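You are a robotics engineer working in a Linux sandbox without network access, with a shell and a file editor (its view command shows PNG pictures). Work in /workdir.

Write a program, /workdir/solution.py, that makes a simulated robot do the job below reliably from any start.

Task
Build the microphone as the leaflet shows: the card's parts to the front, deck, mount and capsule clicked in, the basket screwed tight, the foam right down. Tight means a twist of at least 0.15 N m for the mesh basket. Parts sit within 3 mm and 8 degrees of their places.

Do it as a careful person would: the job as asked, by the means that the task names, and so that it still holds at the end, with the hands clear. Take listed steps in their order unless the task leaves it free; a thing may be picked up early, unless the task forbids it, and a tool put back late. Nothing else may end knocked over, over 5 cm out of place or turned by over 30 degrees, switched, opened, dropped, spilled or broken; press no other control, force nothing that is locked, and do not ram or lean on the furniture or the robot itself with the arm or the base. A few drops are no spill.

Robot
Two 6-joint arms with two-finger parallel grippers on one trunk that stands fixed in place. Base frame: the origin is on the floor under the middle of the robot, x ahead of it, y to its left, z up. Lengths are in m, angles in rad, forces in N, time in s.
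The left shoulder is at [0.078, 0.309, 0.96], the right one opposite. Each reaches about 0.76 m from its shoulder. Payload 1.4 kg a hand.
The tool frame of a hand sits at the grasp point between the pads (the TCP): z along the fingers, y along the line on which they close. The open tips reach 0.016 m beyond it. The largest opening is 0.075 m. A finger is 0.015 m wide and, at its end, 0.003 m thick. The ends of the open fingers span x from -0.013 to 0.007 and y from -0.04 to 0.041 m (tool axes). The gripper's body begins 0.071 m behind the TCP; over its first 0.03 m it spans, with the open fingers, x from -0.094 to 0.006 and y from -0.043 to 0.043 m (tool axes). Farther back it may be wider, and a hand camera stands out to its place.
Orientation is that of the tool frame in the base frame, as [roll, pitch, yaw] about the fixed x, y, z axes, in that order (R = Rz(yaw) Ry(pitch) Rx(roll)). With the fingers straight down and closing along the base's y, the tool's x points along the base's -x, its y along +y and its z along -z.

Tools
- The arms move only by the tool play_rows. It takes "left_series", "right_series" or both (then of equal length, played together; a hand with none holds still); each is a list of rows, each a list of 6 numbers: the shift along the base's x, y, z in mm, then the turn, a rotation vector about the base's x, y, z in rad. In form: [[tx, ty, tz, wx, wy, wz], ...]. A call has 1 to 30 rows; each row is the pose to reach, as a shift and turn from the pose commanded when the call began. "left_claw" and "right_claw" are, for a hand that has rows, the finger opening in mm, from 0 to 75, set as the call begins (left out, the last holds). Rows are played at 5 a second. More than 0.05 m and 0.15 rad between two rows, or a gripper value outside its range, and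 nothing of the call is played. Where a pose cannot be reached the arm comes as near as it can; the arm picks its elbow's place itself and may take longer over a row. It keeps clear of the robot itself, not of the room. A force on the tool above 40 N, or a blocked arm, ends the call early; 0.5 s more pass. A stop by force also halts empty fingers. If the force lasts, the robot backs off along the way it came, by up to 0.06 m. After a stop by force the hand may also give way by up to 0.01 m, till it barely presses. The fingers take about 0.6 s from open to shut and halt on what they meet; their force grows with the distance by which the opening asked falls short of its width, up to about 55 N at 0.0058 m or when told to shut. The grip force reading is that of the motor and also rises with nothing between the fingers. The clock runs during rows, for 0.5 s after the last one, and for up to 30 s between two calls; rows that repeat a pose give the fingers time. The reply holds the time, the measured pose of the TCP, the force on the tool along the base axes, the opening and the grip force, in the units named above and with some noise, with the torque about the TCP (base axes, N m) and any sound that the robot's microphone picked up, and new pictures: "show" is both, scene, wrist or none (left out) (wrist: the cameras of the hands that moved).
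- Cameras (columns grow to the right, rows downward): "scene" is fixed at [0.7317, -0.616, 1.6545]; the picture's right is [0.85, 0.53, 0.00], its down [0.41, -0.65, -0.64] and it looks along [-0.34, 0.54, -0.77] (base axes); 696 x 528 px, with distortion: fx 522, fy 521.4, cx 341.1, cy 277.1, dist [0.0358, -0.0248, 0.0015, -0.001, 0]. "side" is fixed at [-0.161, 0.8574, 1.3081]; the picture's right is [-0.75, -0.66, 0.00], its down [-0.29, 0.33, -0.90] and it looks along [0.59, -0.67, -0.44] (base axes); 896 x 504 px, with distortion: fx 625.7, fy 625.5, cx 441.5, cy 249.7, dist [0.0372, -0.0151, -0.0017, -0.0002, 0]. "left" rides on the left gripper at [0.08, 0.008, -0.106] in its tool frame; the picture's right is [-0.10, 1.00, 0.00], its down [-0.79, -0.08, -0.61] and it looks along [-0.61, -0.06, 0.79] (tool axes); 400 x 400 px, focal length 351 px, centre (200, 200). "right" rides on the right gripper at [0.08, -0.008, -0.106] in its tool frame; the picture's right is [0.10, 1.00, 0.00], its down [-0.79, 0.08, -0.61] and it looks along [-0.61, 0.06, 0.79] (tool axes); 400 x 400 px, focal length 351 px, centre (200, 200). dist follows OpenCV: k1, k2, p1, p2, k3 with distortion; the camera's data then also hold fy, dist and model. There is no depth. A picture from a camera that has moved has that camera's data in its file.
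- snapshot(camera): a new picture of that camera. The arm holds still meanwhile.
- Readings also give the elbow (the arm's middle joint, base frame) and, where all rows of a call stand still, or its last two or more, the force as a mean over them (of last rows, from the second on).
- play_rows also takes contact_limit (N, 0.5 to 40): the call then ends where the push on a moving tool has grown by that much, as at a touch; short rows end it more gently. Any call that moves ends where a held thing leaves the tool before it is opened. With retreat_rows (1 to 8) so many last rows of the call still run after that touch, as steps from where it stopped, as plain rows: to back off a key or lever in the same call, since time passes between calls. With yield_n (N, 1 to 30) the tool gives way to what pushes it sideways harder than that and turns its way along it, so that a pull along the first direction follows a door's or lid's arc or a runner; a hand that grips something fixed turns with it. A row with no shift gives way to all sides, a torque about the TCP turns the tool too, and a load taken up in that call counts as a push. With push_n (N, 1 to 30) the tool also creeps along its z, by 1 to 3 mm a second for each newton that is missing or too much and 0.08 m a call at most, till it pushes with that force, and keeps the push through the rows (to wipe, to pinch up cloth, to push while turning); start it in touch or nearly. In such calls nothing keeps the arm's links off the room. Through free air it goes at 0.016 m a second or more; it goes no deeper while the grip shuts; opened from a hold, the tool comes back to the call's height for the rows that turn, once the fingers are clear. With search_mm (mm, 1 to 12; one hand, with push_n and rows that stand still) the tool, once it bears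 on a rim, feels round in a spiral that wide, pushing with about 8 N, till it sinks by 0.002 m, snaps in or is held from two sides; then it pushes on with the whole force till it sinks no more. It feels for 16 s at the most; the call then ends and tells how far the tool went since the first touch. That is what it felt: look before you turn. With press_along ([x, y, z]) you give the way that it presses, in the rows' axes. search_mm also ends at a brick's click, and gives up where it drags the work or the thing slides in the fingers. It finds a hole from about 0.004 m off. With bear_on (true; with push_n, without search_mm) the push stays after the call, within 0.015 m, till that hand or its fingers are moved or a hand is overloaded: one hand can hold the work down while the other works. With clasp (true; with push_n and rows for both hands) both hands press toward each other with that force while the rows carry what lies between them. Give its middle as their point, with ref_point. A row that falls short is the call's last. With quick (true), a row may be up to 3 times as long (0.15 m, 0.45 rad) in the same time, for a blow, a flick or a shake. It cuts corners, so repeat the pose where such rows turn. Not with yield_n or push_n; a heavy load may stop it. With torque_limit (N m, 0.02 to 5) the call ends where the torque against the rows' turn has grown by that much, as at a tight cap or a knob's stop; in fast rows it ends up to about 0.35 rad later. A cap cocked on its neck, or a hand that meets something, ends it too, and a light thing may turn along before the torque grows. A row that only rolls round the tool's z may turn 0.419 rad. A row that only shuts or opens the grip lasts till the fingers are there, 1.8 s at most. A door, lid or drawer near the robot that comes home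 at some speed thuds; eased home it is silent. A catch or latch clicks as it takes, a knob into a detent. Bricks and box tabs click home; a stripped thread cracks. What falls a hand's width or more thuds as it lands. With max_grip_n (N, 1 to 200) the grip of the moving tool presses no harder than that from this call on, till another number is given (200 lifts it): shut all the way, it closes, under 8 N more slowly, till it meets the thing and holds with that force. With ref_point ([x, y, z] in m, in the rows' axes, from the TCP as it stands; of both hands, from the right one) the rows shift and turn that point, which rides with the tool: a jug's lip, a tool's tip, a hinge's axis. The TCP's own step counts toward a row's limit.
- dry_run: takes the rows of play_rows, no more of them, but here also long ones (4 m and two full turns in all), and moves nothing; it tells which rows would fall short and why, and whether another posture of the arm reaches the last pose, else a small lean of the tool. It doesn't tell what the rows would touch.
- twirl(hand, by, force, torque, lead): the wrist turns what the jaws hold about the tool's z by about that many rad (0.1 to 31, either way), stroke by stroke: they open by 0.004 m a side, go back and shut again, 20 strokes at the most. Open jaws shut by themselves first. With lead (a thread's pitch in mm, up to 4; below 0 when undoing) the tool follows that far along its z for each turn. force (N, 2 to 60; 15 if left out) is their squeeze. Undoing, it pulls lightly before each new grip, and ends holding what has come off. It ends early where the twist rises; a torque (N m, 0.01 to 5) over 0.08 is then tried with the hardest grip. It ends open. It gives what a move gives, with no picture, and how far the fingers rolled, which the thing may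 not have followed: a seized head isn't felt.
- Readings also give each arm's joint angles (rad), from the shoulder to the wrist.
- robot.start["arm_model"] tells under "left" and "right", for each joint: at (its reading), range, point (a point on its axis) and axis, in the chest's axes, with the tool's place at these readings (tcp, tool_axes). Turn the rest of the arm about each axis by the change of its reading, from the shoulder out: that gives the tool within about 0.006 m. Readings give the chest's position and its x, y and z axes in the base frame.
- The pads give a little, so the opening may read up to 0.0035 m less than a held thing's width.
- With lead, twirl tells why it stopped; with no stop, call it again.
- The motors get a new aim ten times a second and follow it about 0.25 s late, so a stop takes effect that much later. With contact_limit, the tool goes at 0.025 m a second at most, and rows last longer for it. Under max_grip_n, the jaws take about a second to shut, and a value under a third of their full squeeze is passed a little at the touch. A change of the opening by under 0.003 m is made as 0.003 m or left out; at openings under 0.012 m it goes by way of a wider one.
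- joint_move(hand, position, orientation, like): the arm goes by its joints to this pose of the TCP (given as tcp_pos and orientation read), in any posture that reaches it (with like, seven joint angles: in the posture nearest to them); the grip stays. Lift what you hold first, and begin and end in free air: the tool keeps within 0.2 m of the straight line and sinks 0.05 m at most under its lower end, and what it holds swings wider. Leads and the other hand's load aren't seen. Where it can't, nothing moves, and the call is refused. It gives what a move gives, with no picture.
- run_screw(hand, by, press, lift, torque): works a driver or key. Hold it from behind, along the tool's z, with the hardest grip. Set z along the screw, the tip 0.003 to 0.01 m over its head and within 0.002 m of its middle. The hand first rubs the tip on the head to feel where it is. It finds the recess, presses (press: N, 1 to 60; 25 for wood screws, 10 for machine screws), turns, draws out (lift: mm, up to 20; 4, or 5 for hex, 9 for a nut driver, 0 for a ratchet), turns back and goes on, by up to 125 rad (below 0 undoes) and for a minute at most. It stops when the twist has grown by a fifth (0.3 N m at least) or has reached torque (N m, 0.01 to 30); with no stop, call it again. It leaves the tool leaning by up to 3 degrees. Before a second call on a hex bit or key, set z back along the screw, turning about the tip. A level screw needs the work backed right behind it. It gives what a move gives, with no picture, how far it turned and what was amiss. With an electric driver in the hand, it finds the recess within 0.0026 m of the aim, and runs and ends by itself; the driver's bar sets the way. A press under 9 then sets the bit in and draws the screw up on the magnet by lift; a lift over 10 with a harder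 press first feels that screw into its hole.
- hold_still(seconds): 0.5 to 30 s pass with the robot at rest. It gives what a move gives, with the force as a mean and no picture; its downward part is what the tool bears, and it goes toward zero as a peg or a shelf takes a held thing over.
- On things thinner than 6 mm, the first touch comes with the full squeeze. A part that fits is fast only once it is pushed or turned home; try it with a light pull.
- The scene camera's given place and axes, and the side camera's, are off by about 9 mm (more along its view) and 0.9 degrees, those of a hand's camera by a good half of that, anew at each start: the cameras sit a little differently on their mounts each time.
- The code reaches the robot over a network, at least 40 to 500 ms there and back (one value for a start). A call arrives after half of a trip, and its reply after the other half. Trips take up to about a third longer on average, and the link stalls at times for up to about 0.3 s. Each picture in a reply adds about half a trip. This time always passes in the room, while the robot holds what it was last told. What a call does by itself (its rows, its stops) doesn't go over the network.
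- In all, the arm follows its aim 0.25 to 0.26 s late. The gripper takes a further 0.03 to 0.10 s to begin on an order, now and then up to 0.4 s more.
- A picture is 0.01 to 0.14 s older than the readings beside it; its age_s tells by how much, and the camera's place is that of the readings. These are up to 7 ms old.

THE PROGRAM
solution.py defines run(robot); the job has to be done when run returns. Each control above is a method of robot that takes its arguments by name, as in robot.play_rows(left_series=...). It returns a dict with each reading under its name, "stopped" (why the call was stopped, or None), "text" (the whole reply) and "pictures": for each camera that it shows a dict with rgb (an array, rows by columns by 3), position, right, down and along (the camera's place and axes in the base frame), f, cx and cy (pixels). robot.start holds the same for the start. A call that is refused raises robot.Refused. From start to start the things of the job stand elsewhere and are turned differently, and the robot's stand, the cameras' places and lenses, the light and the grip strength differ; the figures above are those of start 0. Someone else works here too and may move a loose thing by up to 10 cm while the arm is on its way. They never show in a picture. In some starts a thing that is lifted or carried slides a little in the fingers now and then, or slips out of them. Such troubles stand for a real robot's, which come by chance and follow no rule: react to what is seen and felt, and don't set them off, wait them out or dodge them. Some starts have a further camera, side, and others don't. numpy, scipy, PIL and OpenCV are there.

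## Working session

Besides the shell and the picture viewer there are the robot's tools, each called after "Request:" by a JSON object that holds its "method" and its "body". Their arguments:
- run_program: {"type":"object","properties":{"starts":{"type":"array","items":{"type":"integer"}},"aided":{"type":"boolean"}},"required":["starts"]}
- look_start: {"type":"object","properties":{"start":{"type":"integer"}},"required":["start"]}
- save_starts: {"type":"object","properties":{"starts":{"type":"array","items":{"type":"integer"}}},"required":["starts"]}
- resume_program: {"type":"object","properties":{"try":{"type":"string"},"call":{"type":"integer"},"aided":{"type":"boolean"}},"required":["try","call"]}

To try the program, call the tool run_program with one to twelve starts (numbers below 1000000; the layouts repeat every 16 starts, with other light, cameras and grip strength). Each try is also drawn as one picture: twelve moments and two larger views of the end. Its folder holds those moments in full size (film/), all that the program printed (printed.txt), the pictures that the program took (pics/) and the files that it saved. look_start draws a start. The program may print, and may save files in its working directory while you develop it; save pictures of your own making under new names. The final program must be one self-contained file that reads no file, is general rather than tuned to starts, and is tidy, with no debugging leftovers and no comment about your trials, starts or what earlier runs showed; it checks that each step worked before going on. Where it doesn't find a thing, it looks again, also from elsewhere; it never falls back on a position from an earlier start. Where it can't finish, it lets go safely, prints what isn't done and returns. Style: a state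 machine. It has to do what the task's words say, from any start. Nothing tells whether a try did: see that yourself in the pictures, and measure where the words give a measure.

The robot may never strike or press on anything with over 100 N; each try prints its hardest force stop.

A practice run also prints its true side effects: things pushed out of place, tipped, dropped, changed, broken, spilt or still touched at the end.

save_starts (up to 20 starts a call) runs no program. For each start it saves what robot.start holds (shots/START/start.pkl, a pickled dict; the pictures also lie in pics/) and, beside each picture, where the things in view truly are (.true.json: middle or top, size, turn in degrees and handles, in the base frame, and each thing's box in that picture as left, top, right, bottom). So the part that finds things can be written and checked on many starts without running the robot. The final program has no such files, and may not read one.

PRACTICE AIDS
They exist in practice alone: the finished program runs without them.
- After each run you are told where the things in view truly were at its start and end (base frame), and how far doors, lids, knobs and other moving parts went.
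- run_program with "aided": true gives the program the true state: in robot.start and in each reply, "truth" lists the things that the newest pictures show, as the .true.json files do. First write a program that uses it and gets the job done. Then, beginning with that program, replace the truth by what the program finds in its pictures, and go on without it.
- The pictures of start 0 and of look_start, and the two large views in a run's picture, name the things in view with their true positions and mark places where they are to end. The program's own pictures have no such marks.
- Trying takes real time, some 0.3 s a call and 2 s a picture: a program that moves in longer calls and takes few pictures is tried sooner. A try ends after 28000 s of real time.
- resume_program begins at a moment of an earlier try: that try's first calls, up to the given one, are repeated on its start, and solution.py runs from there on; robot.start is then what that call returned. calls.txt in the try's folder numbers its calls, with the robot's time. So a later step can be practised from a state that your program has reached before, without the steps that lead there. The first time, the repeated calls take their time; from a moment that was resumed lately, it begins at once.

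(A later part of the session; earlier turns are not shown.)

```bash
cd /workdir; cat src/m3*.py src/m4*.py
```

```text
# ----------------------------------------------------------------------------- keeping clear

TABLE, MAT = 0.76, 0.769
FINGER_TIP, FINGER_FRONT = 0.0162, 0.0068
FINGER_LEVELS = np.array([16.2, 12, 8, 3.5, -1, -5.5, -10, -16, -24, -36, -51, -66]) / 1e3


class Block:
    """A box, or a cylinder about its z axis, that is in the way."""

    def __init__(self, pose, half, round_=False):
        self.pose, self.half, self.round = pose, np.asarray(half, float), round_

    def moved(self, pose):
        return Block(pose @ self.pose, self.half, self.round)

    def top(self):
        return self.pose[2, 3] + np.abs(self.pose[2, :3]) @ self.half

    def skin(self):
        """Points on the block's edges and sides."""
        if self.round:
            angle = np.linspace(0, 2 * np.pi, 6 + int(self.half[0] / 0.003), endpoint=False)
            ring = np.c_[np.cos(angle), np.sin(angle)]
        else:
            ring = np.array(list(itertools.product((-1, 0, 1), repeat=2)))
        levels = np.linspace(-1, 1, 2 + int(self.half[2] / 0.015))
        return transform(self.pose, np.array([(*point, z) for point in ring for z in levels]) * self.half)

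    def distance(self, points):
        local = np.abs((points - self.pose[:3, 3]) @ self.pose[:3, :3])
        if self.round:
            beyond = np.stack([norm(local[..., :2]), local[..., 2]], -1) - self.half[1:]
        else:
            beyond = local - self.half
        return norm(np.maximum(beyond, 0)) + np.minimum(beyond.max(-1), 0)


def box_between(low, high, pose=np.eye(4)):
    low, high = np.array(low), np.array(high)
    return Block(pose @ frame((low + high) / 2), (high - low) / 2)


ROBOT_STAND = [box_between((-0.15, -0.45, 0), (0.13, 0.45, 0.91)), Block(frame((0, 0, 1)), (0.06, 0.06, 1), True)]
TABLE_TOP = box_between((0.2, -1, 0), (1.2, 1, TABLE))


def finger_back(z):
    return -0.0067 - 0.695 * (FINGER_TIP - z)


def finger_thickness(z):
    return np.interp(z, [-0.064, -0.0097, FINGER_TIP], [0.0295, 0.007, 0.0025])


def finger_balls(opening):
    """Points on the edges and faces of both fingers, as balls of no size in the tool frame."""
    balls = []
    for z, side in itertools.product(FINGER_LEVELS, (-1, 1)):
        inner, outer = side * opening / 2, side * (opening / 2 + finger_thickness(z))
        balls += [(x, inner, z, 0) for x in np.linspace(finger_back(z), FINGER_FRONT, 3 if z > -0.02 else 5)]
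        balls += [(FINGER_FRONT, outer, z, 0), (finger_back(z), (inner + outer) / 2, z, 0)]
    return np.array(balls)


def hand_balls(arm):
    """Balls that cover the gripper's body and its camera, in the tool frame."""
    camera = transform(arm.mount, [0, 0, -0.011])
    balls = [(x, y, -0.087, 0.018) for x in (-0.08, -0.055, -0.03, -0.006) for y in (-0.04, -0.013, 0.013, 0.04)]
    balls += [(-0.044, 0, z, 0.042) for z in (-0.12, -0.15)] + [(*camera, 0.032)]
    balls += [(*point, 0.017) for point in np.linspace([-0.005, 0, -0.15], camera, 4)[:-1]]
    return np.array(balls)


def placed_balls(arm, q, balls):
    """Centres and radii of the given tool-frame balls, followed by those that cover the arm's links."""
    tool, places, _ = chain(q)
    links = [places[..., a, None, :] + (places[..., b, None, :] - places[..., a, None, :]) * t[:, None]
             for a, b, t in ((1, 2, np.linspace(0.3, 1, 4)), (2, 3, np.linspace(0.2, 1, 5)), (3, 4, np.ones(1)))]
    centres = np.concatenate([transform(tool, balls[:, :3]), *links], -2)
    return transform(arm.base(), centres), np.r_[balls[:, 3], [0.05] * 7, [0.043] * 3]


class Space:
    """The room as one arm meets it, with a given finger opening and load."""

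    def __init__(self, arm, blocks, other=None, opening=None, load=None):
        self.arm, self.blocks = arm, blocks
        self.balls = np.vstack([finger_balls(arm.opening if opening is None else opening), hand_balls(arm)]
                               + ([] if load is None else [load]))
        self.other = other

    def clearance(self, q):
        q = np.asarray(q)
        if q.ndim > 1 and len(q) > 1000:
            return np.concatenate([self.clearance(part) for part in np.array_split(q, 1 + len(q) // 1000)])
        centres, radii = placed_balls(self.arm, q, self.balls)
        gap = np.full(q.shape[:-1], 0.05)
        for group in (radii == 0, radii > 0):
            points = centres[..., group, :]
            middle = points.mean(-2)
            reach = norm(points - middle[..., None, :]).max(-1) + radii[group].max()
            for block in self.blocks:
                near = block.distance(middle) - reach < gap
                gap[near] = np.minimum(gap[near], (block.distance(points[near]) - radii[group]).min(-1))
        outer = centres[..., :-10, :]
        for block in ROBOT_STAND:
            gap = np.minimum(gap, (block.distance(outer) - radii[:-10]).min(-1))
        own = norm(outer[..., ::4, None, :] - centres[..., None, -10:-3, :]) - radii[:-10:4, None] - radii[-10:-3]
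        gap = np.minimum(gap, own.min((-1, -2)) + 0.01)
        if self.other is not None:
            coarse = (radii > 0) | (np.arange(len(radii)) % 4 == 0)
            a, b = centres[..., coarse, :], self.other[0]
            apart = np.sqrt(np.maximum((a * a).sum(-1)[..., None] + (b * b).sum(-1) - 2 * a @ b.T, 0))
            gap = np.minimum(gap, (apart - radii[coarse, None] - self.other[1]).min((-1, -2)) - 0.012)
        return gap

    def is_free(self, a, b, margin):
        """Whether the straight joint path keeps the margin, which may be less close to its ends."""
        t = np.linspace(0, 1, 3 + int(travel(a, b) / 0.014))
        gaps = self.clearance(a + (b - a) * t[:, None])
        along = t * travel(a, b)
        needed = np.minimum(margin, np.minimum(gaps[0] + 0.2 * along, gaps[-1] + 0.2 * along[::-1]) - 0.002)
        return bool(np.all(gaps >= needed))

    def exits(self, q):
        """Joint angles with the hand raised or drawn back from where it is at q."""
        pose = self.arm.pose(q)
        ways = np.array([Z, -pose[:3, 2], unit(Z - pose[:3, 2]), unit(Z - X)])
        exits, room = self.arm.solve(shifted(pose, np.vstack([ways * distance for distance in (0.03, 0.07, 0.12)])))
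        return exits[room > 0.02]

    def route(self, start, goal, margin=0.025):
        """Corners of a free joint path from start to goal, or None."""
        if self.is_free(start, goal, margin):
            return [start, goal]
        random = np.random.default_rng(0)
        spread = random.uniform(0.08, 0.45, (400, 1))
        vias = start + (goal - start) * random.uniform(0, 1, (400, 1)) + random.normal(size=(400, 6)) * spread
        vias += np.array([0, -0.35, 0, 0.1, 0, 0]) * random.uniform(0, 5, (400, 1)) * spread
        vias = np.clip(vias, JOINT_LOW + 0.08, JOINT_HIGH - 0.08)
        vias = vias[self.clearance(vias) > margin + 0.003]
        vias = vias[np.argsort(travel(start, vias) + travel(vias, goal))]
        nodes = np.vstack([start, goal, self.exits(start), self.exits(goal), vias[:15], vias[15::12]])
        lengths = travel(nodes[:, None], nodes[None]) + 0.04
        tried = set()
        while len(tried) < 400:
            before = dijkstra(lengths, indices=0, return_predecessors=True)[1]
            if before[1] < 0:
                break
            path = [1]
            while path[-1]:
                path.append(before[path[-1]])
            for a, b in zip(path[1:], path):
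                if (a, b) not in tried and not self.is_free(nodes[a], nodes[b], margin):
                    lengths[a, b] = lengths[b, a] = np.inf
                tried.add((a, b))
                if np.isinf(lengths[a, b]):
                    break
            else:
                return list(nodes[path[::-1]])
        return self.route(start, goal, margin / 2) if margin > 0.015 else None


def travel(a, b):
    """Roughly how far the hand goes between two sets of joint angles."""
    return norm((np.asarray(b) - a) * [0.5, 0.5, 0.42, 0.26, 0.2, 0.13])


def sampled(corners, step):
    """A joint path cut into rows, slower at both ends."""
    lengths = np.r_[0, np.cumsum([travel(a, b) for a, b in zip(corners, corners[1:])])]
    t = np.linspace(0, 1, 3 + int(1.3 * lengths[-1] / step))[1:]
    along = (0.4 * t + 0.6 * t * t * (3 - 2 * t)) * lengths[-1]
    return np.stack([np.interp(along, lengths, column) for column in np.transpose(corners)], -1)


def camera_poses(arm, target, distances, pixel, count=1500):
    """Reachable joint angles at which the hand's camera has the target at that pixel, and the lines of sight."""
    random = np.random.default_rng(1)
    azimuth = heading(target - SHOULDER[arm.hand]) + random.uniform(-1.2, 1.2, count)
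    axes = tool_axes(azimuth, random.uniform(-0.5, 1.6, count), random.uniform(-1.5, 1.5, count))
    seat = arm.camera_seat()
    ray = seat[:3, :3] @ unit([*((np.array(pixel) - 200) / 351), 1])
    spot = seat[:3, 3] + ray * random.uniform(*distances, (count, 1))
    q, room = arm.solve(frame(target - (axes @ spot[..., None])[..., 0], axes))
    return q[room > 0.05], (axes @ ray)[room > 0.05]


# ----------------------------------------------------------------------------- shapes

# Colours as log(red/green), log(blue/green), log(brightness) and local contrast, taken against
# the mat's colour: their middle and their spread.
MAT_COLOUR = np.array([116., 93, 97])
COLOURS = {
    "any": None,
    "mat": ((0, 0, 0.03, 0.01), (0.06, 0.07, 0.25, 0.03)),
    "wood": ((0.15, -0.37, 0.2, 0.12), (0.1, 0.12, 0.45, 0.1)),
    "table": ((0.39, -0.36, -0.05, 0.02), (0.11, 0.11, 0.32, 0.04)),
    "finger": ((0.1, -0.12, -0.8, 0.03), (0.12, 0.12, 0.4, 0.05)),
    "black": ((0.12, -0.02, -0.9, 0.05), (0.15, 0.1, 0.65, 0.1)),
    "green": ((-0.55, -0.53, -0.25, 0.04), (0.27, 0.15, 0.4, 0.06)),
    "blue": ((-0.4, 0.58, -0.3, 0.03), (0.18, 0.2, 0.4, 0.05)),
    "orange": ((0.57, -0.97, -0.1, 0.07), (0.14, 0.27, 0.35, 0.07)),
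    "red": ((0.9, -0.07, -0.2, 0.02), (0.35, 0.1, 0.5, 0.04)),
    "label": ((0.85, -0.08, 0, 0.11), (0.5, 0.12, 0.45, 0.07)),
    "brass": ((0.36, -0.8, -0.35, 0.1), (0.24, 0.4, 0.45, 0.09)),
    "steel": ((0.13, -0.11, -0.2, 0.11), (0.2, 0.13, 0.55, 0.1)),
    "mesh": ((0.15, -0.09, -0.4, 0.2), (0.2, 0.12, 0.55, 0.12)),
    "white": ((0.07, -0.1, 0.3, 0.12), (0.13, 0.14, 0.4, 0.08)),
    "yellow": ((0.19, -1.0, -0.2, 0.12), (0.14, 0.35, 0.4, 0.08)),
}
MATERIALS = list(COLOURS)


class Solid:
    """A convex solid, kept as its planes and as points along its edges."""

    def __init__(self, material, corners, spacing=0.0015):
        corners = np.unique(np.round(corners, 7), axis=0)
        hull = ConvexHull(corners)
        self.material = MATERIALS.index(material)
        self.corners = corners
        self.centre = (corners.min(0) + corners.max(0)) / 2
        self.radius = norm(corners - self.centre).max()
        self.planes = hull.equations[np.unique(np.round(hull.equations * [1, 1, 1, 30], 3), True, axis=0)[1]]
        face, side = np.nonzero(hull.neighbors > np.arange(len(hull.neighbors))[:, None])
        normals = np.stack([hull.equations[face, :3], hull.equations[hull.neighbors[face, side], :3]], 1)
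        a, b = (corners[hull.simplices[face, (side + k) % 3]] for k in (1, 2))
        counts = np.ceil(norm(b - a) / spacing).astype(int) * (norm(normals[:, 0] - normals[:, 1]) > 0.01)
        edge = np.repeat(np.arange(len(a)), counts)
        share = (np.arange(len(edge)) - (np.cumsum(counts) - counts)[edge] + 0.5) / counts[edge]
        self.points = a[edge] + (b - a)[edge] * share[:, None]
        self.tangents, self.normals = unit(b - a)[edge], normals[edge]
        self.sharp = (self.normals[:, 0] * self.normals[:, 1]).sum(1) < 0.85

    def outline(self, eye):
        """Points and directions of the edges that show from the eye."""
        facing = (self.normals * (eye - self.points)[:, None]).sum(2) > 0
        shown = (facing[:, 0] != facing[:, 1]) | (facing[:, 0] & self.sharp)
        return self.points[shown], self.tangents[shown]

    def hit(self, eye, rays):
        """How far along each ray the solid begins, and its normal there."""
        rate = rays @ self.planes[:, :3].T
        reach = -(self.planes[:, :3] @ eye + self.planes[:, 3]) / np.where(np.abs(rate) < 1e-9, 1e-9, rate)
        entering = np.where(rate < 0, reach, -np.inf)
        enter, leave = entering.max(1), np.where(rate < 0, np.inf, reach).min(1)
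        return np.where((enter < leave) & (enter > 0), enter, np.inf), self.planes[entering.argmax(1), :3]


class Shape:
    """The solids that a thing is drawn with, and a ball round them all."""

    def __init__(self, *solids):
        self.solids = solids
        self.corners = np.vstack([solid.corners for solid in solids])
        self.centre = (self.corners.min(0) + self.corners.max(0)) / 2
        self.radius = norm(self.corners - self.centre).max()


def cuboid(material, x, y, z, spacing=0.0015):
    """A box between the given limits in mm; a single number stands for its negative and itself."""
    limits = [(-a, a) if np.isscalar(a) else a for a in (x, y, z)]
    return Solid(material, np.array(list(itertools.product(*limits))) / 1e3, spacing)


def lathed(material, profile, pose=np.eye(4), sides=40):
    """The solid that a profile of (radius, height) in mm sweeps about the z axis of a pose."""
    angle = np.arange(sides) * 2 * np.pi / sides
    rings = [np.c_[r * np.cos(angle), r * np.sin(angle), np.full(sides, z)] for r, z in profile]
    return Solid(material, transform(pose, np.vstack(rings) / 1e3))


def drum(material, radius, low, high, pose=np.eye(4), sides=40):
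    return lathed(material, [(radius, low), (radius, high)], pose, sides)


def finger_shape(side):
    """One finger with its pad in the plane y = 0."""
    def section(z):
        return [(FINGER_FRONT, 0, z), (FINGER_FRONT, side * finger_thickness(z), z),
                (finger_back(z), 0, z), (finger_back(z), side * 0.002, z)]
    return Shape(*(Solid("finger", section(a) + section(b)) for a, b in ((FINGER_TIP, -0.0097), (-0.0097, -0.064))))


FINGERS = {side: finger_shape(side) for side in (-1, 1)}
MAT_HALF = np.array([0.094, 0.274])
MAT_GRID = np.array([0.047, 0.04893])
BOARD = Shape(cuboid("mat", 93.6, 273.9, (-1, 0), 0.006), cuboid("wood", 100, 280, (-9, -0.05), 0.3))
RACK_PLACE, HOLDER_PLACE = np.array([-0.045, 0.13, 0]), np.array([-0.045, -0.13, 0])
RACK = Shape(cuboid("wood", 6.6, 21, (0, 9.4)),
             *(cuboid("wood", (1.2 * a, 6.6 * a), (13.5 * b, 21 * b), (9.4, 24.4)) for a in (-1, 1) for b in (-1, 1)))
HOLDER = Shape(cuboid("wood", 9, 12, (0, 11.6)))

# A part's frame sits in the middle of its bottom, with z up and its front toward -y.
FOOT = Shape(drum("black", 56, 0, 11.5, sides=64), drum("steel", 9, 11.5, 27),
             lathed("steel", [(12.5, 27), (21, 38), (23, 44), (23, 47)]), drum("steel", 20.3, 47, 53),
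             *(cuboid("brass", (13.5 * a, 18.4 * a), 4.4, (53, 127.6)) for a in (-1, 1)),
             cuboid("label", 19.7, (-47.5, -26.3), (10.5, 11.6)))
CARD = Shape(cuboid("green", 16, 1.2, (0, 66)), cuboid("steel", 9, (-12.4, -1.2), (6, 22)),
             *(drum(material, 3.6, 26.3, 41.6, frame((x, -0.0047, 0)), 16)
               for material, x in (("yellow", -0.006), ("blue", 0.006))))
TUBE = Shape(drum("blue", 22.9, 0, 79.7), drum("any", 20.8, -0.05, 1), drum("any", 20.8, 78.7, 79.75))
DECK = Shape(drum("black", 20.3, 0, 4), drum("steel", 22.8, 4, 15.2), drum("brass", 19.6, 15.2, 21.6),
             drum("black", 11.4, 20.6, 21.63), cuboid("black", 8.4, 5.9, (20.6, 21.66)))
MOUNT = Shape(Solid("orange", np.array([(a * (8 - cut), b * (5.5 - cut), z) for a in (-1, 1) for b in (-1, 1)
                                        for cut, z in ((1.2, 0), (0, 2), (0, 29))]) / 1e3),
              cuboid("any", 4.3, 1.7, (28, 29.05)))
CAPSULE = Shape(drum("brass", 16, -4.8, 4.8, frame((0, 0, 0.0273), about(X, np.pi / 2))),
                cuboid("white", 6.9, 4.7, (8.5, 12.6)), cuboid("steel", 4, 1.3, (0, 8.5)))
BASKET = Shape(drum("steel", 22.9, 0, 14), lathed("mesh", [(22.5, 14), (22.5, 60), (20.5, 65), (17, 68), (6, 69.8)]),
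               drum("any", 20, -0.05, 1))
FOAM = Shape(lathed("red", [(28.8, 0), (28.8, 50), (26.2, 58.2), (17.4, 63.2)]))
```

```bash
cd /workdir; cat src/m5*.py src/m6*.py
```

```text
# ----------------------------------------------------------------------------- pictures

LOWEST_ROW = 316
WOBBLE = np.r_[[0.0006] * 3, [0.002] * 3]


class Placed:
    """Something with a shape whose pose follows from unknowns."""

    def __init__(self, place, unknowns=(), shape=None, name=""):
        self.place, self.unknowns, self.shape, self.name = place, list(unknowns), shape, name

    def pose(self):
        return self.place(*(u.value for u in self.unknowns))

    def linearised(self, columns, size):
        """The pose, and its twist about the room's origin for each standardised unknown in columns."""
        pose, twists = self.pose(), np.zeros((6, size))
        for k, unknown in enumerate(self.unknowns):
            if unknown in columns:
                values = [u.value for u in self.unknowns]
                values[k] = unknown.value + unknown.root.T * 1e-3
                change = difference(self.place(*values), pose) * 1e3
                change[:, :3] += np.cross(pose[:3, 3], change[:, 3:])
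                twists[:, columns[unknown]] += change.T
        return pose, twists


def fixed(pose, shape, name=""):
    return Placed(lambda: pose, (), shape, name)


def loose(pose, shape, spread, name="", pivot=ORIGIN):
    """A thing near a pose, free to shift and to turn about its pivot by the spreads, in the room's axes."""
    middle = pose @ frame(pivot)
    return Placed(lambda x: nudged(middle, x) @ frame(-pivot), [Unknown(np.maximum(spread, 1e-6))], shape, name)


class Stance(Placed):
    """Where a hand was when a reply came."""

    def __init__(self, arm):
        motors, slack = arm.motors, arm.slack

        def place(errors, wobble):
            return arm.base(errors) @ chain(bent_joints(motors, slack, errors))[0] @ small_motion(wobble)

        super().__init__(place, [arm.errors, Unknown(WOBBLE)])
        self.arm, self.opening = arm, arm.opening

    def carrying(self, local, unknowns=(), shape=None, name=""):
        """Something that rides on this hand; local gives its pose in the tool frame."""
        count = len(self.unknowns)
        return Placed(lambda *v: self.place(*v[:count]) @ local(*v[count:]), [*self.unknowns, *unknowns], shape, name)

    def fingers(self):
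        return [self.carrying(lambda s=side: frame(Y * s * self.opening / 2), (), FINGERS[side], "finger")
                for side in FINGERS]


class View:
    """A hand camera's picture."""

    def __init__(self, stance, picture, tint):
        self.stance, self.focal = stance, picture["f"]
        self.centre = np.array([picture["cx"], picture["cy"]]) - 0.5
        self.camera = stance.carrying(stance.arm.camera_seat, [stance.arm.errors])
        self.rgb = picture["rgb"]
        self.balance(tint)

    def balance(self, tint):
        """Take colours against the one that the mat has in this camera."""
        self.image = cv2.GaussianBlur(self.rgb / np.float32(tint), (0, 0), 0.55)
        soft = cv2.GaussianBlur(self.image, (0, 0), 0.6) + np.float32(0.06)
        light = np.log(soft.mean(2))
        contrast = np.sqrt(cv2.blur((light - cv2.blur(light, (7, 7))) ** 2, (5, 5)))
        self.colours = np.dstack([np.log(soft[..., 0] / soft[..., 1]), np.log(soft[..., 2] / soft[..., 1]),
                                  light, contrast])
        self._misfits = {}

    def misfit(self, material):
        """How many spreads, squared, each pixel's hue lies from a material's."""
        if material not in self._misfits:
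            middle, spread = np.float32(COLOURS[MATERIALS[material]])[:, :3]
            self._misfits[material] = (((self.colours[..., :3] - middle) / spread) ** 2).sum(2)
        return self._misfits[material]

    def likeness(self, materials, pixels):
        """How well the pixels in each row suit that row's material, from 0 to 1."""
        result = np.ones(pixels.shape[:-1], np.float32)
        for material in set(materials) - {0}:
            rows = materials == material
            result[rows] = 1 / (1 + (read_pixels(self.misfit(material), pixels[rows]) / 7) ** 2)
        return result

    def project(self, local):
        return local[..., :2] / np.maximum(local[..., 2:], 1e-3) * self.focal + self.centre

    def rays(self, pixels):
        return np.concatenate([(pixels - self.centre) / self.focal, np.ones(pixels.shape[:-1] + (1,))], -1)

    def shows(self, pixels, border=3):
        return (pixels > border).all(-1) & (pixels[..., 0] < 399 - border) & (pixels[..., 1] < LOWEST_ROW)


def read_pixels(image, pixels):
    pixels = pixels.astype(np.float32)
    return cv2.remap(image, pixels[..., 0], pixels[..., 1], cv2.INTER_LINEAR, borderMode=cv2.BORDER_REPLICATE)


def passing(directions, centre, radius):
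    """Which rays from the camera pass through a ball."""
    return np.nonzero(centre @ centre - np.maximum(directions @ centre, 0) ** 2 <= radius ** 2)[0]


def cast(rays, scene):
    """Depth, thing number, material and normal at which rays from the camera first meet a scene of (shape, pose)."""
    depth, thing = np.full(len(rays), np.inf), np.full(len(rays), -1)
    material, normal = np.zeros(len(rays), int), np.zeros((len(rays), 3))
    directions = unit(rays)
    for number, (shape, pose) in enumerate(scene):
        R, place = pose[:3, :3], pose[:3, 3]
        within = passing(directions, R @ shape.centre + place, shape.radius)
        for solid in shape.solids if len(within) else ():
            near = within[passing(directions[within], R @ solid.centre + place, solid.radius)]
            if len(near):
                reach, normals = solid.hit(-place @ R, rays[near] @ R)
                first = reach < depth[near]
                near = near[first]
                depth[near], thing[near], material[near] = reach[first], number, solid.material
                normal[near] = normals[first] @ R.T
    return depth, thing, material, normal


class Traces:
    """Points of one thing in one view, each with the places across its edge where the picture has a like edge."""

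    def __init__(self, view, thing, points, across, places, weights):
        self.view, self.thing = view, thing
        self.points, self.across, self.places, self.weights = points, across, places, weights

    def errors(self, local):
        return (self.view.project(local) * self.across).sum(1)[:, None] - self.places

    def support(self, local, width):
        return self.weights * np.exp(-0.5 * (self.errors(local) / width) ** 2)


def strongest_peaks(profiles, offsets, weights, count):
    """Offsets and weights of the weightiest local maxima in each row of profiles."""
    before, middle, after = profiles[:, :-2], profiles[:, 1:-1], profiles[:, 2:]
    weights = weights[:, 1:-1] * ((middle > before) & (middle >= after))
    places = offsets[1:-1] + (offsets[1] - offsets[0]) / 2 * (before - after) / np.minimum(before + after - 2 * middle, -1e-9)
    best = np.argsort(-weights, 1)[:, :count]
    return np.take_along_axis(places, best, 1), np.take_along_axis(weights, best, 1)


def image_directions(view, local, tangents):
    pixels = view.project(local)
    along = unit(view.project(local + tangents * 1e-4) - pixels)
    return pixels, along, along[:, ::-1] * [-1, 1]


def trace_edges(view, thing, scene, number, reach):
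    """Match the visible edges of the scene's thing with this number, up to reach pixels away."""
    shape, pose = scene[number]
    if not len(passing(Z[None], transform(pose, shape.centre), shape.radius + 0.63 * norm(transform(pose, shape.centre)))):
        return None
    solids = shape.solids[:1] if shape is BOARD else shape.solids
    points, tangents = map(np.vstack, zip(*(solid.outline(inverse(pose)[:3, 3]) for solid in solids)))
    local = transform(pose, points)
    pixels, along, across = image_directions(view, local, tangents @ pose[:3, :3].T)
    keep = np.nonzero(view.shows(pixels) & (local[:, 2] > 0.03))[0]
    if len(keep) < 3:
        return None
    keep = keep[cast(view.rays(pixels[keep]), scene)[0] > local[keep, 2] - 0.0004]
    cells = np.c_[np.round(pixels[keep] / 3), np.round(heading(along[keep]) % np.pi)]
    keep = keep[np.unique(cells, True, axis=0)[1]]
    one, two = (cast(view.rays(pixels[keep] + across[keep] * s), scene) for s in (-1.2, 1.2))
    plain = (one[1] == two[1]) & (one[2] == two[2])
    worth = np.where(plain, 0.4 * (norm(one[3] - two[3]) > 0.5), 1.0) * ((one[1] == number) | (two[1] == number))
    if shape is BOARD:
        worth *= (one[1] == number) & (two[1] == number)
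    keep, sides, worth = keep[worth > 0], (one[2][worth > 0], two[2][worth > 0]), worth[worth > 0]
    if len(keep) < 3:
        return None
    pixels, along, across = pixels[keep], along[keep], across[keep]
    step = 0.5 if reach < 10 else 1.0
    offsets = np.arange(-reach, reach + 0.1, step)
    line = pixels[:, None] + across[:, None] * offsets[:, None]

    def strip(shift):
        return sum(read_pixels(view.image, line + (across * shift + along * t)[:, None]) for t in (-1.5, 0, 1.5)) / 3

    low, high = strip(-0.6), strip(0.6)
    change = norm(high - low)
    strength = change / (norm(high + low) / 2 + 0.5)
    weights = strength ** 2 / (strength ** 2 + 0.05 ** 2) * view.shows(line, 1) * worth[:, None]
    for side, shift in zip(sides, (-2, 2)):
        weights = weights * (0.05 + 0.95 * view.likeness(side, line + across[:, None] * shift))
    places, weights = strongest_peaks(change, offsets, weights, 4)
    return Traces(view, thing, points[keep], across, places + (pixels * across).sum(1)[:, None], weights)


def trace_grid(view, board, scene, number, reach):
    """Match the faint lines that are printed on the mat."""
    lengthwise = [(i * MAT_GRID[0], y, 0, 0, 1, 0) for i in (-1, 0, 1) for y in (np.arange(-10, 10) + 0.5) * MAT_GRID[1] / 2]
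    crosswise = [(x, j * MAT_GRID[1], 0, 1, 0, 0) for j in range(-5, 6) for x in (np.arange(-4, 4) + 0.5) * MAT_GRID[0] / 2]
    points, tangents = np.hsplit(np.array(lengthwise + crosswise), 2)
    pose = scene[number][1]
    local = transform(pose, points)
    pixels, along, across = image_directions(view, local, tangents @ pose[:3, :3].T)
    keep = view.shows(pixels, 12) & (local[:, 2] > 0.03) & (local[:, 2] < 0.45)
    keep[keep] = cast(view.rays(pixels[keep]), scene)[1] == number
    if keep.sum() < 3:
        return None
    pixels, along, across = pixels[keep], along[keep], across[keep]
    offsets = np.arange(-reach - 3, reach + 3.1, 0.5)
    line = pixels[:, None] + across[:, None] * offsets[:, None]
    light = np.array([read_pixels(view.image, line + along[:, None] * t).mean(2) for t in range(-8, 9)])
    even = (light.max((0, 2)) < 1.35 * light.min((0, 2))) & (view.likeness(np.ones(len(line), int), line).min(1) > 0.4)
    profile = np.log(light.mean(0) + 1e-3)
    ridge = profile[:, 4:-4] - np.maximum(profile[:, :-8], profile[:, 8:])
    weights = np.clip(ridge / 0.02, 0, 1) ** 2 * even[:, None]
    places, weights = strongest_peaks(profile[:, 4:-4], offsets[4:-4], weights, 2)
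    return Traces(view, board, points[keep], across, places + (pixels * across).sum(1)[:, None], weights)


def scene_in(view, things):
    to_camera = inverse(view.camera.pose())
    return [(thing.shape, to_camera @ thing.pose()) for thing in things]


class Fit:
    """Adjusts unknowns until the edges of things lie on the edges in the pictures.

    sights lists (view, things to match, things that only hide); stages lists how far to look, in pixels.
    """

    def __init__(self, sights, unknowns, stages):
        self.unknowns = list(dict.fromkeys(unknowns))
        ends = np.cumsum([len(u.mean) for u in self.unknowns])
        self.columns = {u: slice(end - len(u.mean), end) for u, end in zip(self.unknowns, ends)}
        self.z = np.concatenate([np.linalg.solve(u.root, u.value - u.mean) for u in self.unknowns])
        for reach in stages:
            self.traces = []
            for view, matched, hiding in sights:
                scene = scene_in(view, [*matched, *hiding])
                for number, thing in enumerate(matched):
                    self.traces.append(trace_edges(view, thing, scene, number, reach))
                    if thing.shape is BOARD and reach < 7:
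                        self.traces.append(trace_grid(view, thing, scene, number, reach))
            self.traces = [t for t in self.traces if t is not None]
            for width in np.maximum(reach * np.array([0.5, 0.35, 0.25, 0.2]), 0.6):
                self._improve(width)

    def equations(self, width):
        """For each trace: its points' weights and errors, and how the errors change with the points and the unknowns."""
        linear = {}
        for trace in self.traces:
            for item in (trace.view.camera, trace.thing):
                if item not in linear:
                    linear[item] = item.linearised(self.columns, len(self.z))
            (camera, camera_twists), (pose, twists) = linear[trace.view.camera], linear[trace.thing]
            points = transform(pose, trace.points)
            local = transform(inverse(camera), points)
            support = trace.support(local, width)
            total = support.sum(1) + 1e-9
            error = (support * trace.errors(local)).sum(1) / total
            weight = total / (total + 0.15) / (3 * width ** 2)
            weight /= 1 + weight.sum() * width ** 2 / 60
            slope = np.c_[trace.across, -(trace.across * local[:, :2]).sum(1) / local[:, 2]]
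            slope = slope * (trace.view.focal / local[:, 2:]) @ camera[:3, :3].T
            yield weight, error, slope, np.c_[slope, np.cross(points, slope)] @ (twists - camera_twists)

    def _improve(self, width):
        self.information, pull = np.eye(len(self.z)), self.z.copy()
        for weight, error, _, rows in self.equations(width):
            self.information += rows.T @ (rows * weight[:, None])
            pull += rows.T @ (weight * error)
        self.z -= np.linalg.solve(self.information, pull)
        for unknown, columns in self.columns.items():
            unknown.value = unknown.mean + unknown.root @ self.z[columns]

    def agreement(self, thing, view=None):
        """The share of a thing's edge points that found their edge, and their number."""
        found = [t.support(transform(inverse(t.view.camera.pose()) @ thing.pose(), t.points), 1.0).max(1) > 0.12
                 for t in self.traces if t.thing is thing and view in (None, t.view)]
        found = np.concatenate(found + [np.zeros(0)])
        return found.sum() / max(len(found), 1), len(found)

    def learn(self, *unknowns):
        """Let the result be the new belief about these unknowns."""
        covariance = np.linalg.inv(self.information)
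        for unknown in unknowns:
            columns = self.columns[unknown]
            unknown.mean = unknown.value.copy()
            unknown.root = unknown.root @ np.linalg.cholesky(covariance[columns, columns])


def find_board(views):
    """A rough pose of the mat, from the ground that has its colour."""
    xs, ys = np.arange(0.15, 0.8, 0.005), np.arange(-0.7, 0.6, 0.005)
    x, y = grid(xs, ys)
    votes = np.zeros(len(x))
    for view in views:
        local = transform(inverse(view.camera.pose()), np.c_[x, y, np.full(len(x), MAT)])
        pixels = view.project(local)
        seen = np.nonzero(view.shows(pixels) & (local[:, 2] > 0.05) & (local[:, 2] < 0.8))[0]
        seen = seen[cast(view.rays(pixels[seen]), scene_in(view, view.stance.fingers()))[1] < 0]
        mat, table = (view.likeness(np.full(len(seen), MATERIALS.index(name)), pixels[seen, None])[:, 0]
                      for name in ("mat", "table"))
        votes[seen] += 1.0 * (mat > 0.6) - (table > 0.6) - 0.1
    votes = np.float32(votes.reshape(len(xs), len(ys)))
    best = []
    for yaw in np.radians(np.arange(-12, 13, 2)):
        a, b = grid(np.arange(-36, 37) * 0.005, np.arange(-64, 65) * 0.005)
        inside = (np.abs(np.c_[a, b] @ about(Z, yaw)[:2, :2]) < MAT_HALF).all(1)
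        score = cv2.filter2D(votes, -1, np.float32(inside.reshape(73, 129)), borderType=cv2.BORDER_CONSTANT)
        best.append((score.max(), yaw, score.argmax()))
    score, yaw, k = max(best)
    return frame((x[k], y[k], MAT), about(Z, yaw)), score


# ----------------------------------------------------------------------------- the kit

ALL_ROUND = np.arange(12) * np.pi / 6
ACROSS_WIDTH, ACROSS_FACES = np.array([0.5, -0.5]) * np.pi, np.array([0, np.pi])
TIP_HALF = 0.0068


def hold_rows(width, azimuth, tilt, along, height, penalty):
    """Holds with the middle of the fingertips at a height, and so far beyond the part's axis."""
    axes = tool_axes(azimuth, tilt)
    tips = np.c_[along * np.cos(azimuth), along * np.sin(azimuth), height]
    poses = frame(tips - axes[..., 2] * FINGER_TIP, axes)
    return [(pose, width / 1e3, abs(t), penalty) for pose, t in zip(poses, tilt)]


def from_above(width, azimuths, floor, overlap, penalty=0.0):
    """Holds whose fingers come down to a floor and cover so much of the part above it; lengths in mm."""
    azimuth, tilt = grid(azimuths, np.radians(np.arange(-30, 51, 10)))
    along = overlap / 2e3 * np.tan(tilt - 0.3)
    return hold_rows(width, azimuth, tilt, along, floor / 1e3 + TIP_HALF * np.abs(np.sin(tilt)), penalty)


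def from_aside(width, azimuths, height, past, penalty=0.0, sides=(-1, 1)):
    """Holds whose fingers reach so far past the part's axis at a height; lengths in mm."""
    azimuth, side, tilt = grid(azimuths, sides, np.radians(np.arange(50, 111, 10)))
    along = side * (past / 1e3 - TIP_HALF * np.abs(np.cos(tilt)))
    return hold_rows(width, azimuth, side * tilt, along, np.full(len(tilt), height / 1e3), penalty)


def post(radius, low, high, pose=np.eye(4)):
    return Block(pose @ frame(Z * (low + high) / 2e3), np.array([radius, radius, (high - low) / 2]) / 1e3, True)


def brick(x, y, z):
    limits = np.array([(-a, a) if np.isscalar(a) else a for a in (x, y, z)]) / 1e3
    return box_between(limits[:, 0], limits[:, 1])


def lying(height, axis=X, angle=np.pi / 2, middle=0.0):
    """The pose of a part that is tipped over, with its point at z = middle so high above the ground; in mm."""
    return frame(Z * height / 1e3, about(axis, angle)) @ frame(-Z * middle / 1e3)


class Part:
    """One part of the microphone: how it looks, how to hold it and where it belongs.

    It sits on its base at the height seat. It meets its guide when entry above that, and stays in the
    guide by itself when engaged above that; all three in mm. turns lists the poses that leave it unchanged.
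    """

    def __init__(self, name, shape, hull, holds, turns, rests, base=None, seat=0, entry=0, engaged=0, squeeze=25,
                 weight=0):
        self.name, self.shape, self.hull, self.turns, self.rests = name, shape, hull, np.array(turns), rests
        self.holds, self.widths, self.tilts, self.penalties = map(np.array, zip(*holds))
        self.base, self.squeeze, self.weight = base, squeeze, weight
        self.seat, self.entry, self.engaged = seat / 1e3, entry / 1e3, engaged / 1e3
        self.skin = np.vstack([block.skin() for block in hull])
        self.pose = None

    def home(self):
        return self.base.pose @ frame(Z * self.seat)

    def balls(self, pose):
        return np.c_[transform(pose, self.skin), np.zeros(len(self.skin))]


def kit():
    """The parts in the leaflet's order."""
    standing, half_turns, all_turns = np.eye(4), turned(Z, ACROSS_FACES), turned(Z, ALL_ROUND)
    foot = Part("foot", FOOT, [post(56, 0, 11.6), post(23, 11.6, 53), brick((13.5, 18.4), 4.4, (53, 128)),
                               brick((-18.4, -13.5), 4.4, (53, 128))],
                from_above(36.8, ACROSS_WIDTH, 98, 24), [standing], [standing], squeeze=55, weight=12)
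    card = Part("card", CARD, [brick(16, 1.2, (0, 66)), brick(9.6, (-12.4, 0), (6, 42))],
                from_above(2.4, ACROSS_FACES, 52, 12) + from_above(32, ACROSS_WIDTH, 42, 20, 0.5)
                + [hold for height in (8, 15, 22, 30, 37, 44)
                   for hold in from_aside(32, ACROSS_WIDTH, height, min(7, 14.8 - height / 4.1), abs(height - 37) / 40)],
                [standing], [lying(8, X, np.radians(104), 38)], foot, 54, 74, 57, 20)
    tube = Part("tube", TUBE, [post(23, 0, 80)],
                from_above(45.8, ALL_ROUND, 54, 24) + from_aside(45.8, ALL_ROUND, 56, 12),
                [*all_turns, *(all_turns @ frame(Z * 0.0797, about(X, np.pi)))], [standing, lying(23, middle=40)],
                foot, 47, 81, 0)
    deck = Part("deck", DECK, [post(23, 0, 15.2), post(19.6, 15.2, 21.6)], from_above(45.6, ALL_ROUND, 6.5, 8),
                half_turns, [standing], tube, 76, 4, 2, 50)
    mount = Part("mount", MOUNT, [brick(8, 5.5, (0, 29))],
                 from_above(16, ACROSS_WIDTH, 16, 12) + from_above(11, ACROSS_FACES, 16, 12)
                 + from_aside(16, ACROSS_WIDTH, 21, 3.7) + from_aside(11, ACROSS_FACES, 21, 6),
                 half_turns, [standing, lying(5.5, middle=15)], deck, 9, 12.6, 6, 50)
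    capsule = Part("capsule", CAPSULE, [post(16, -4.8, 4.8, frame(Z * 0.0273, about(X, np.pi / 2))), brick(7, 4.7, (0, 13))],
                   from_above(32, ACROSS_WIDTH, 19, 16) + from_above(9.6, ACROSS_FACES, 24, 16, 0.5)
                   + from_aside(32, ACROSS_WIDTH, 27, 3),
                   half_turns, [lying(4.8, middle=22)], mount, 20.5, 8.5, 4, 40)
    basket = Part("basket", BASKET, [post(23, 0, 70)],
                  from_above(45, ALL_ROUND, 40, 20) + from_aside(45, ALL_ROUND, 42, 12),
                  all_turns, [standing, lying(23, middle=35)], deck, 15.2, 58, 7)
    foam = Part("foam", FOAM, [post(29, 0, 64)],
                from_above(57.6, ALL_ROUND, 30, 20) + from_aside(57.6, ALL_ROUND, 35, 14),
                all_turns, [standing, lying(29, middle=32)], basket, 12, 58, 40, 15)
    return [foot, card, tube, deck, mount, capsule, basket, foam]
```

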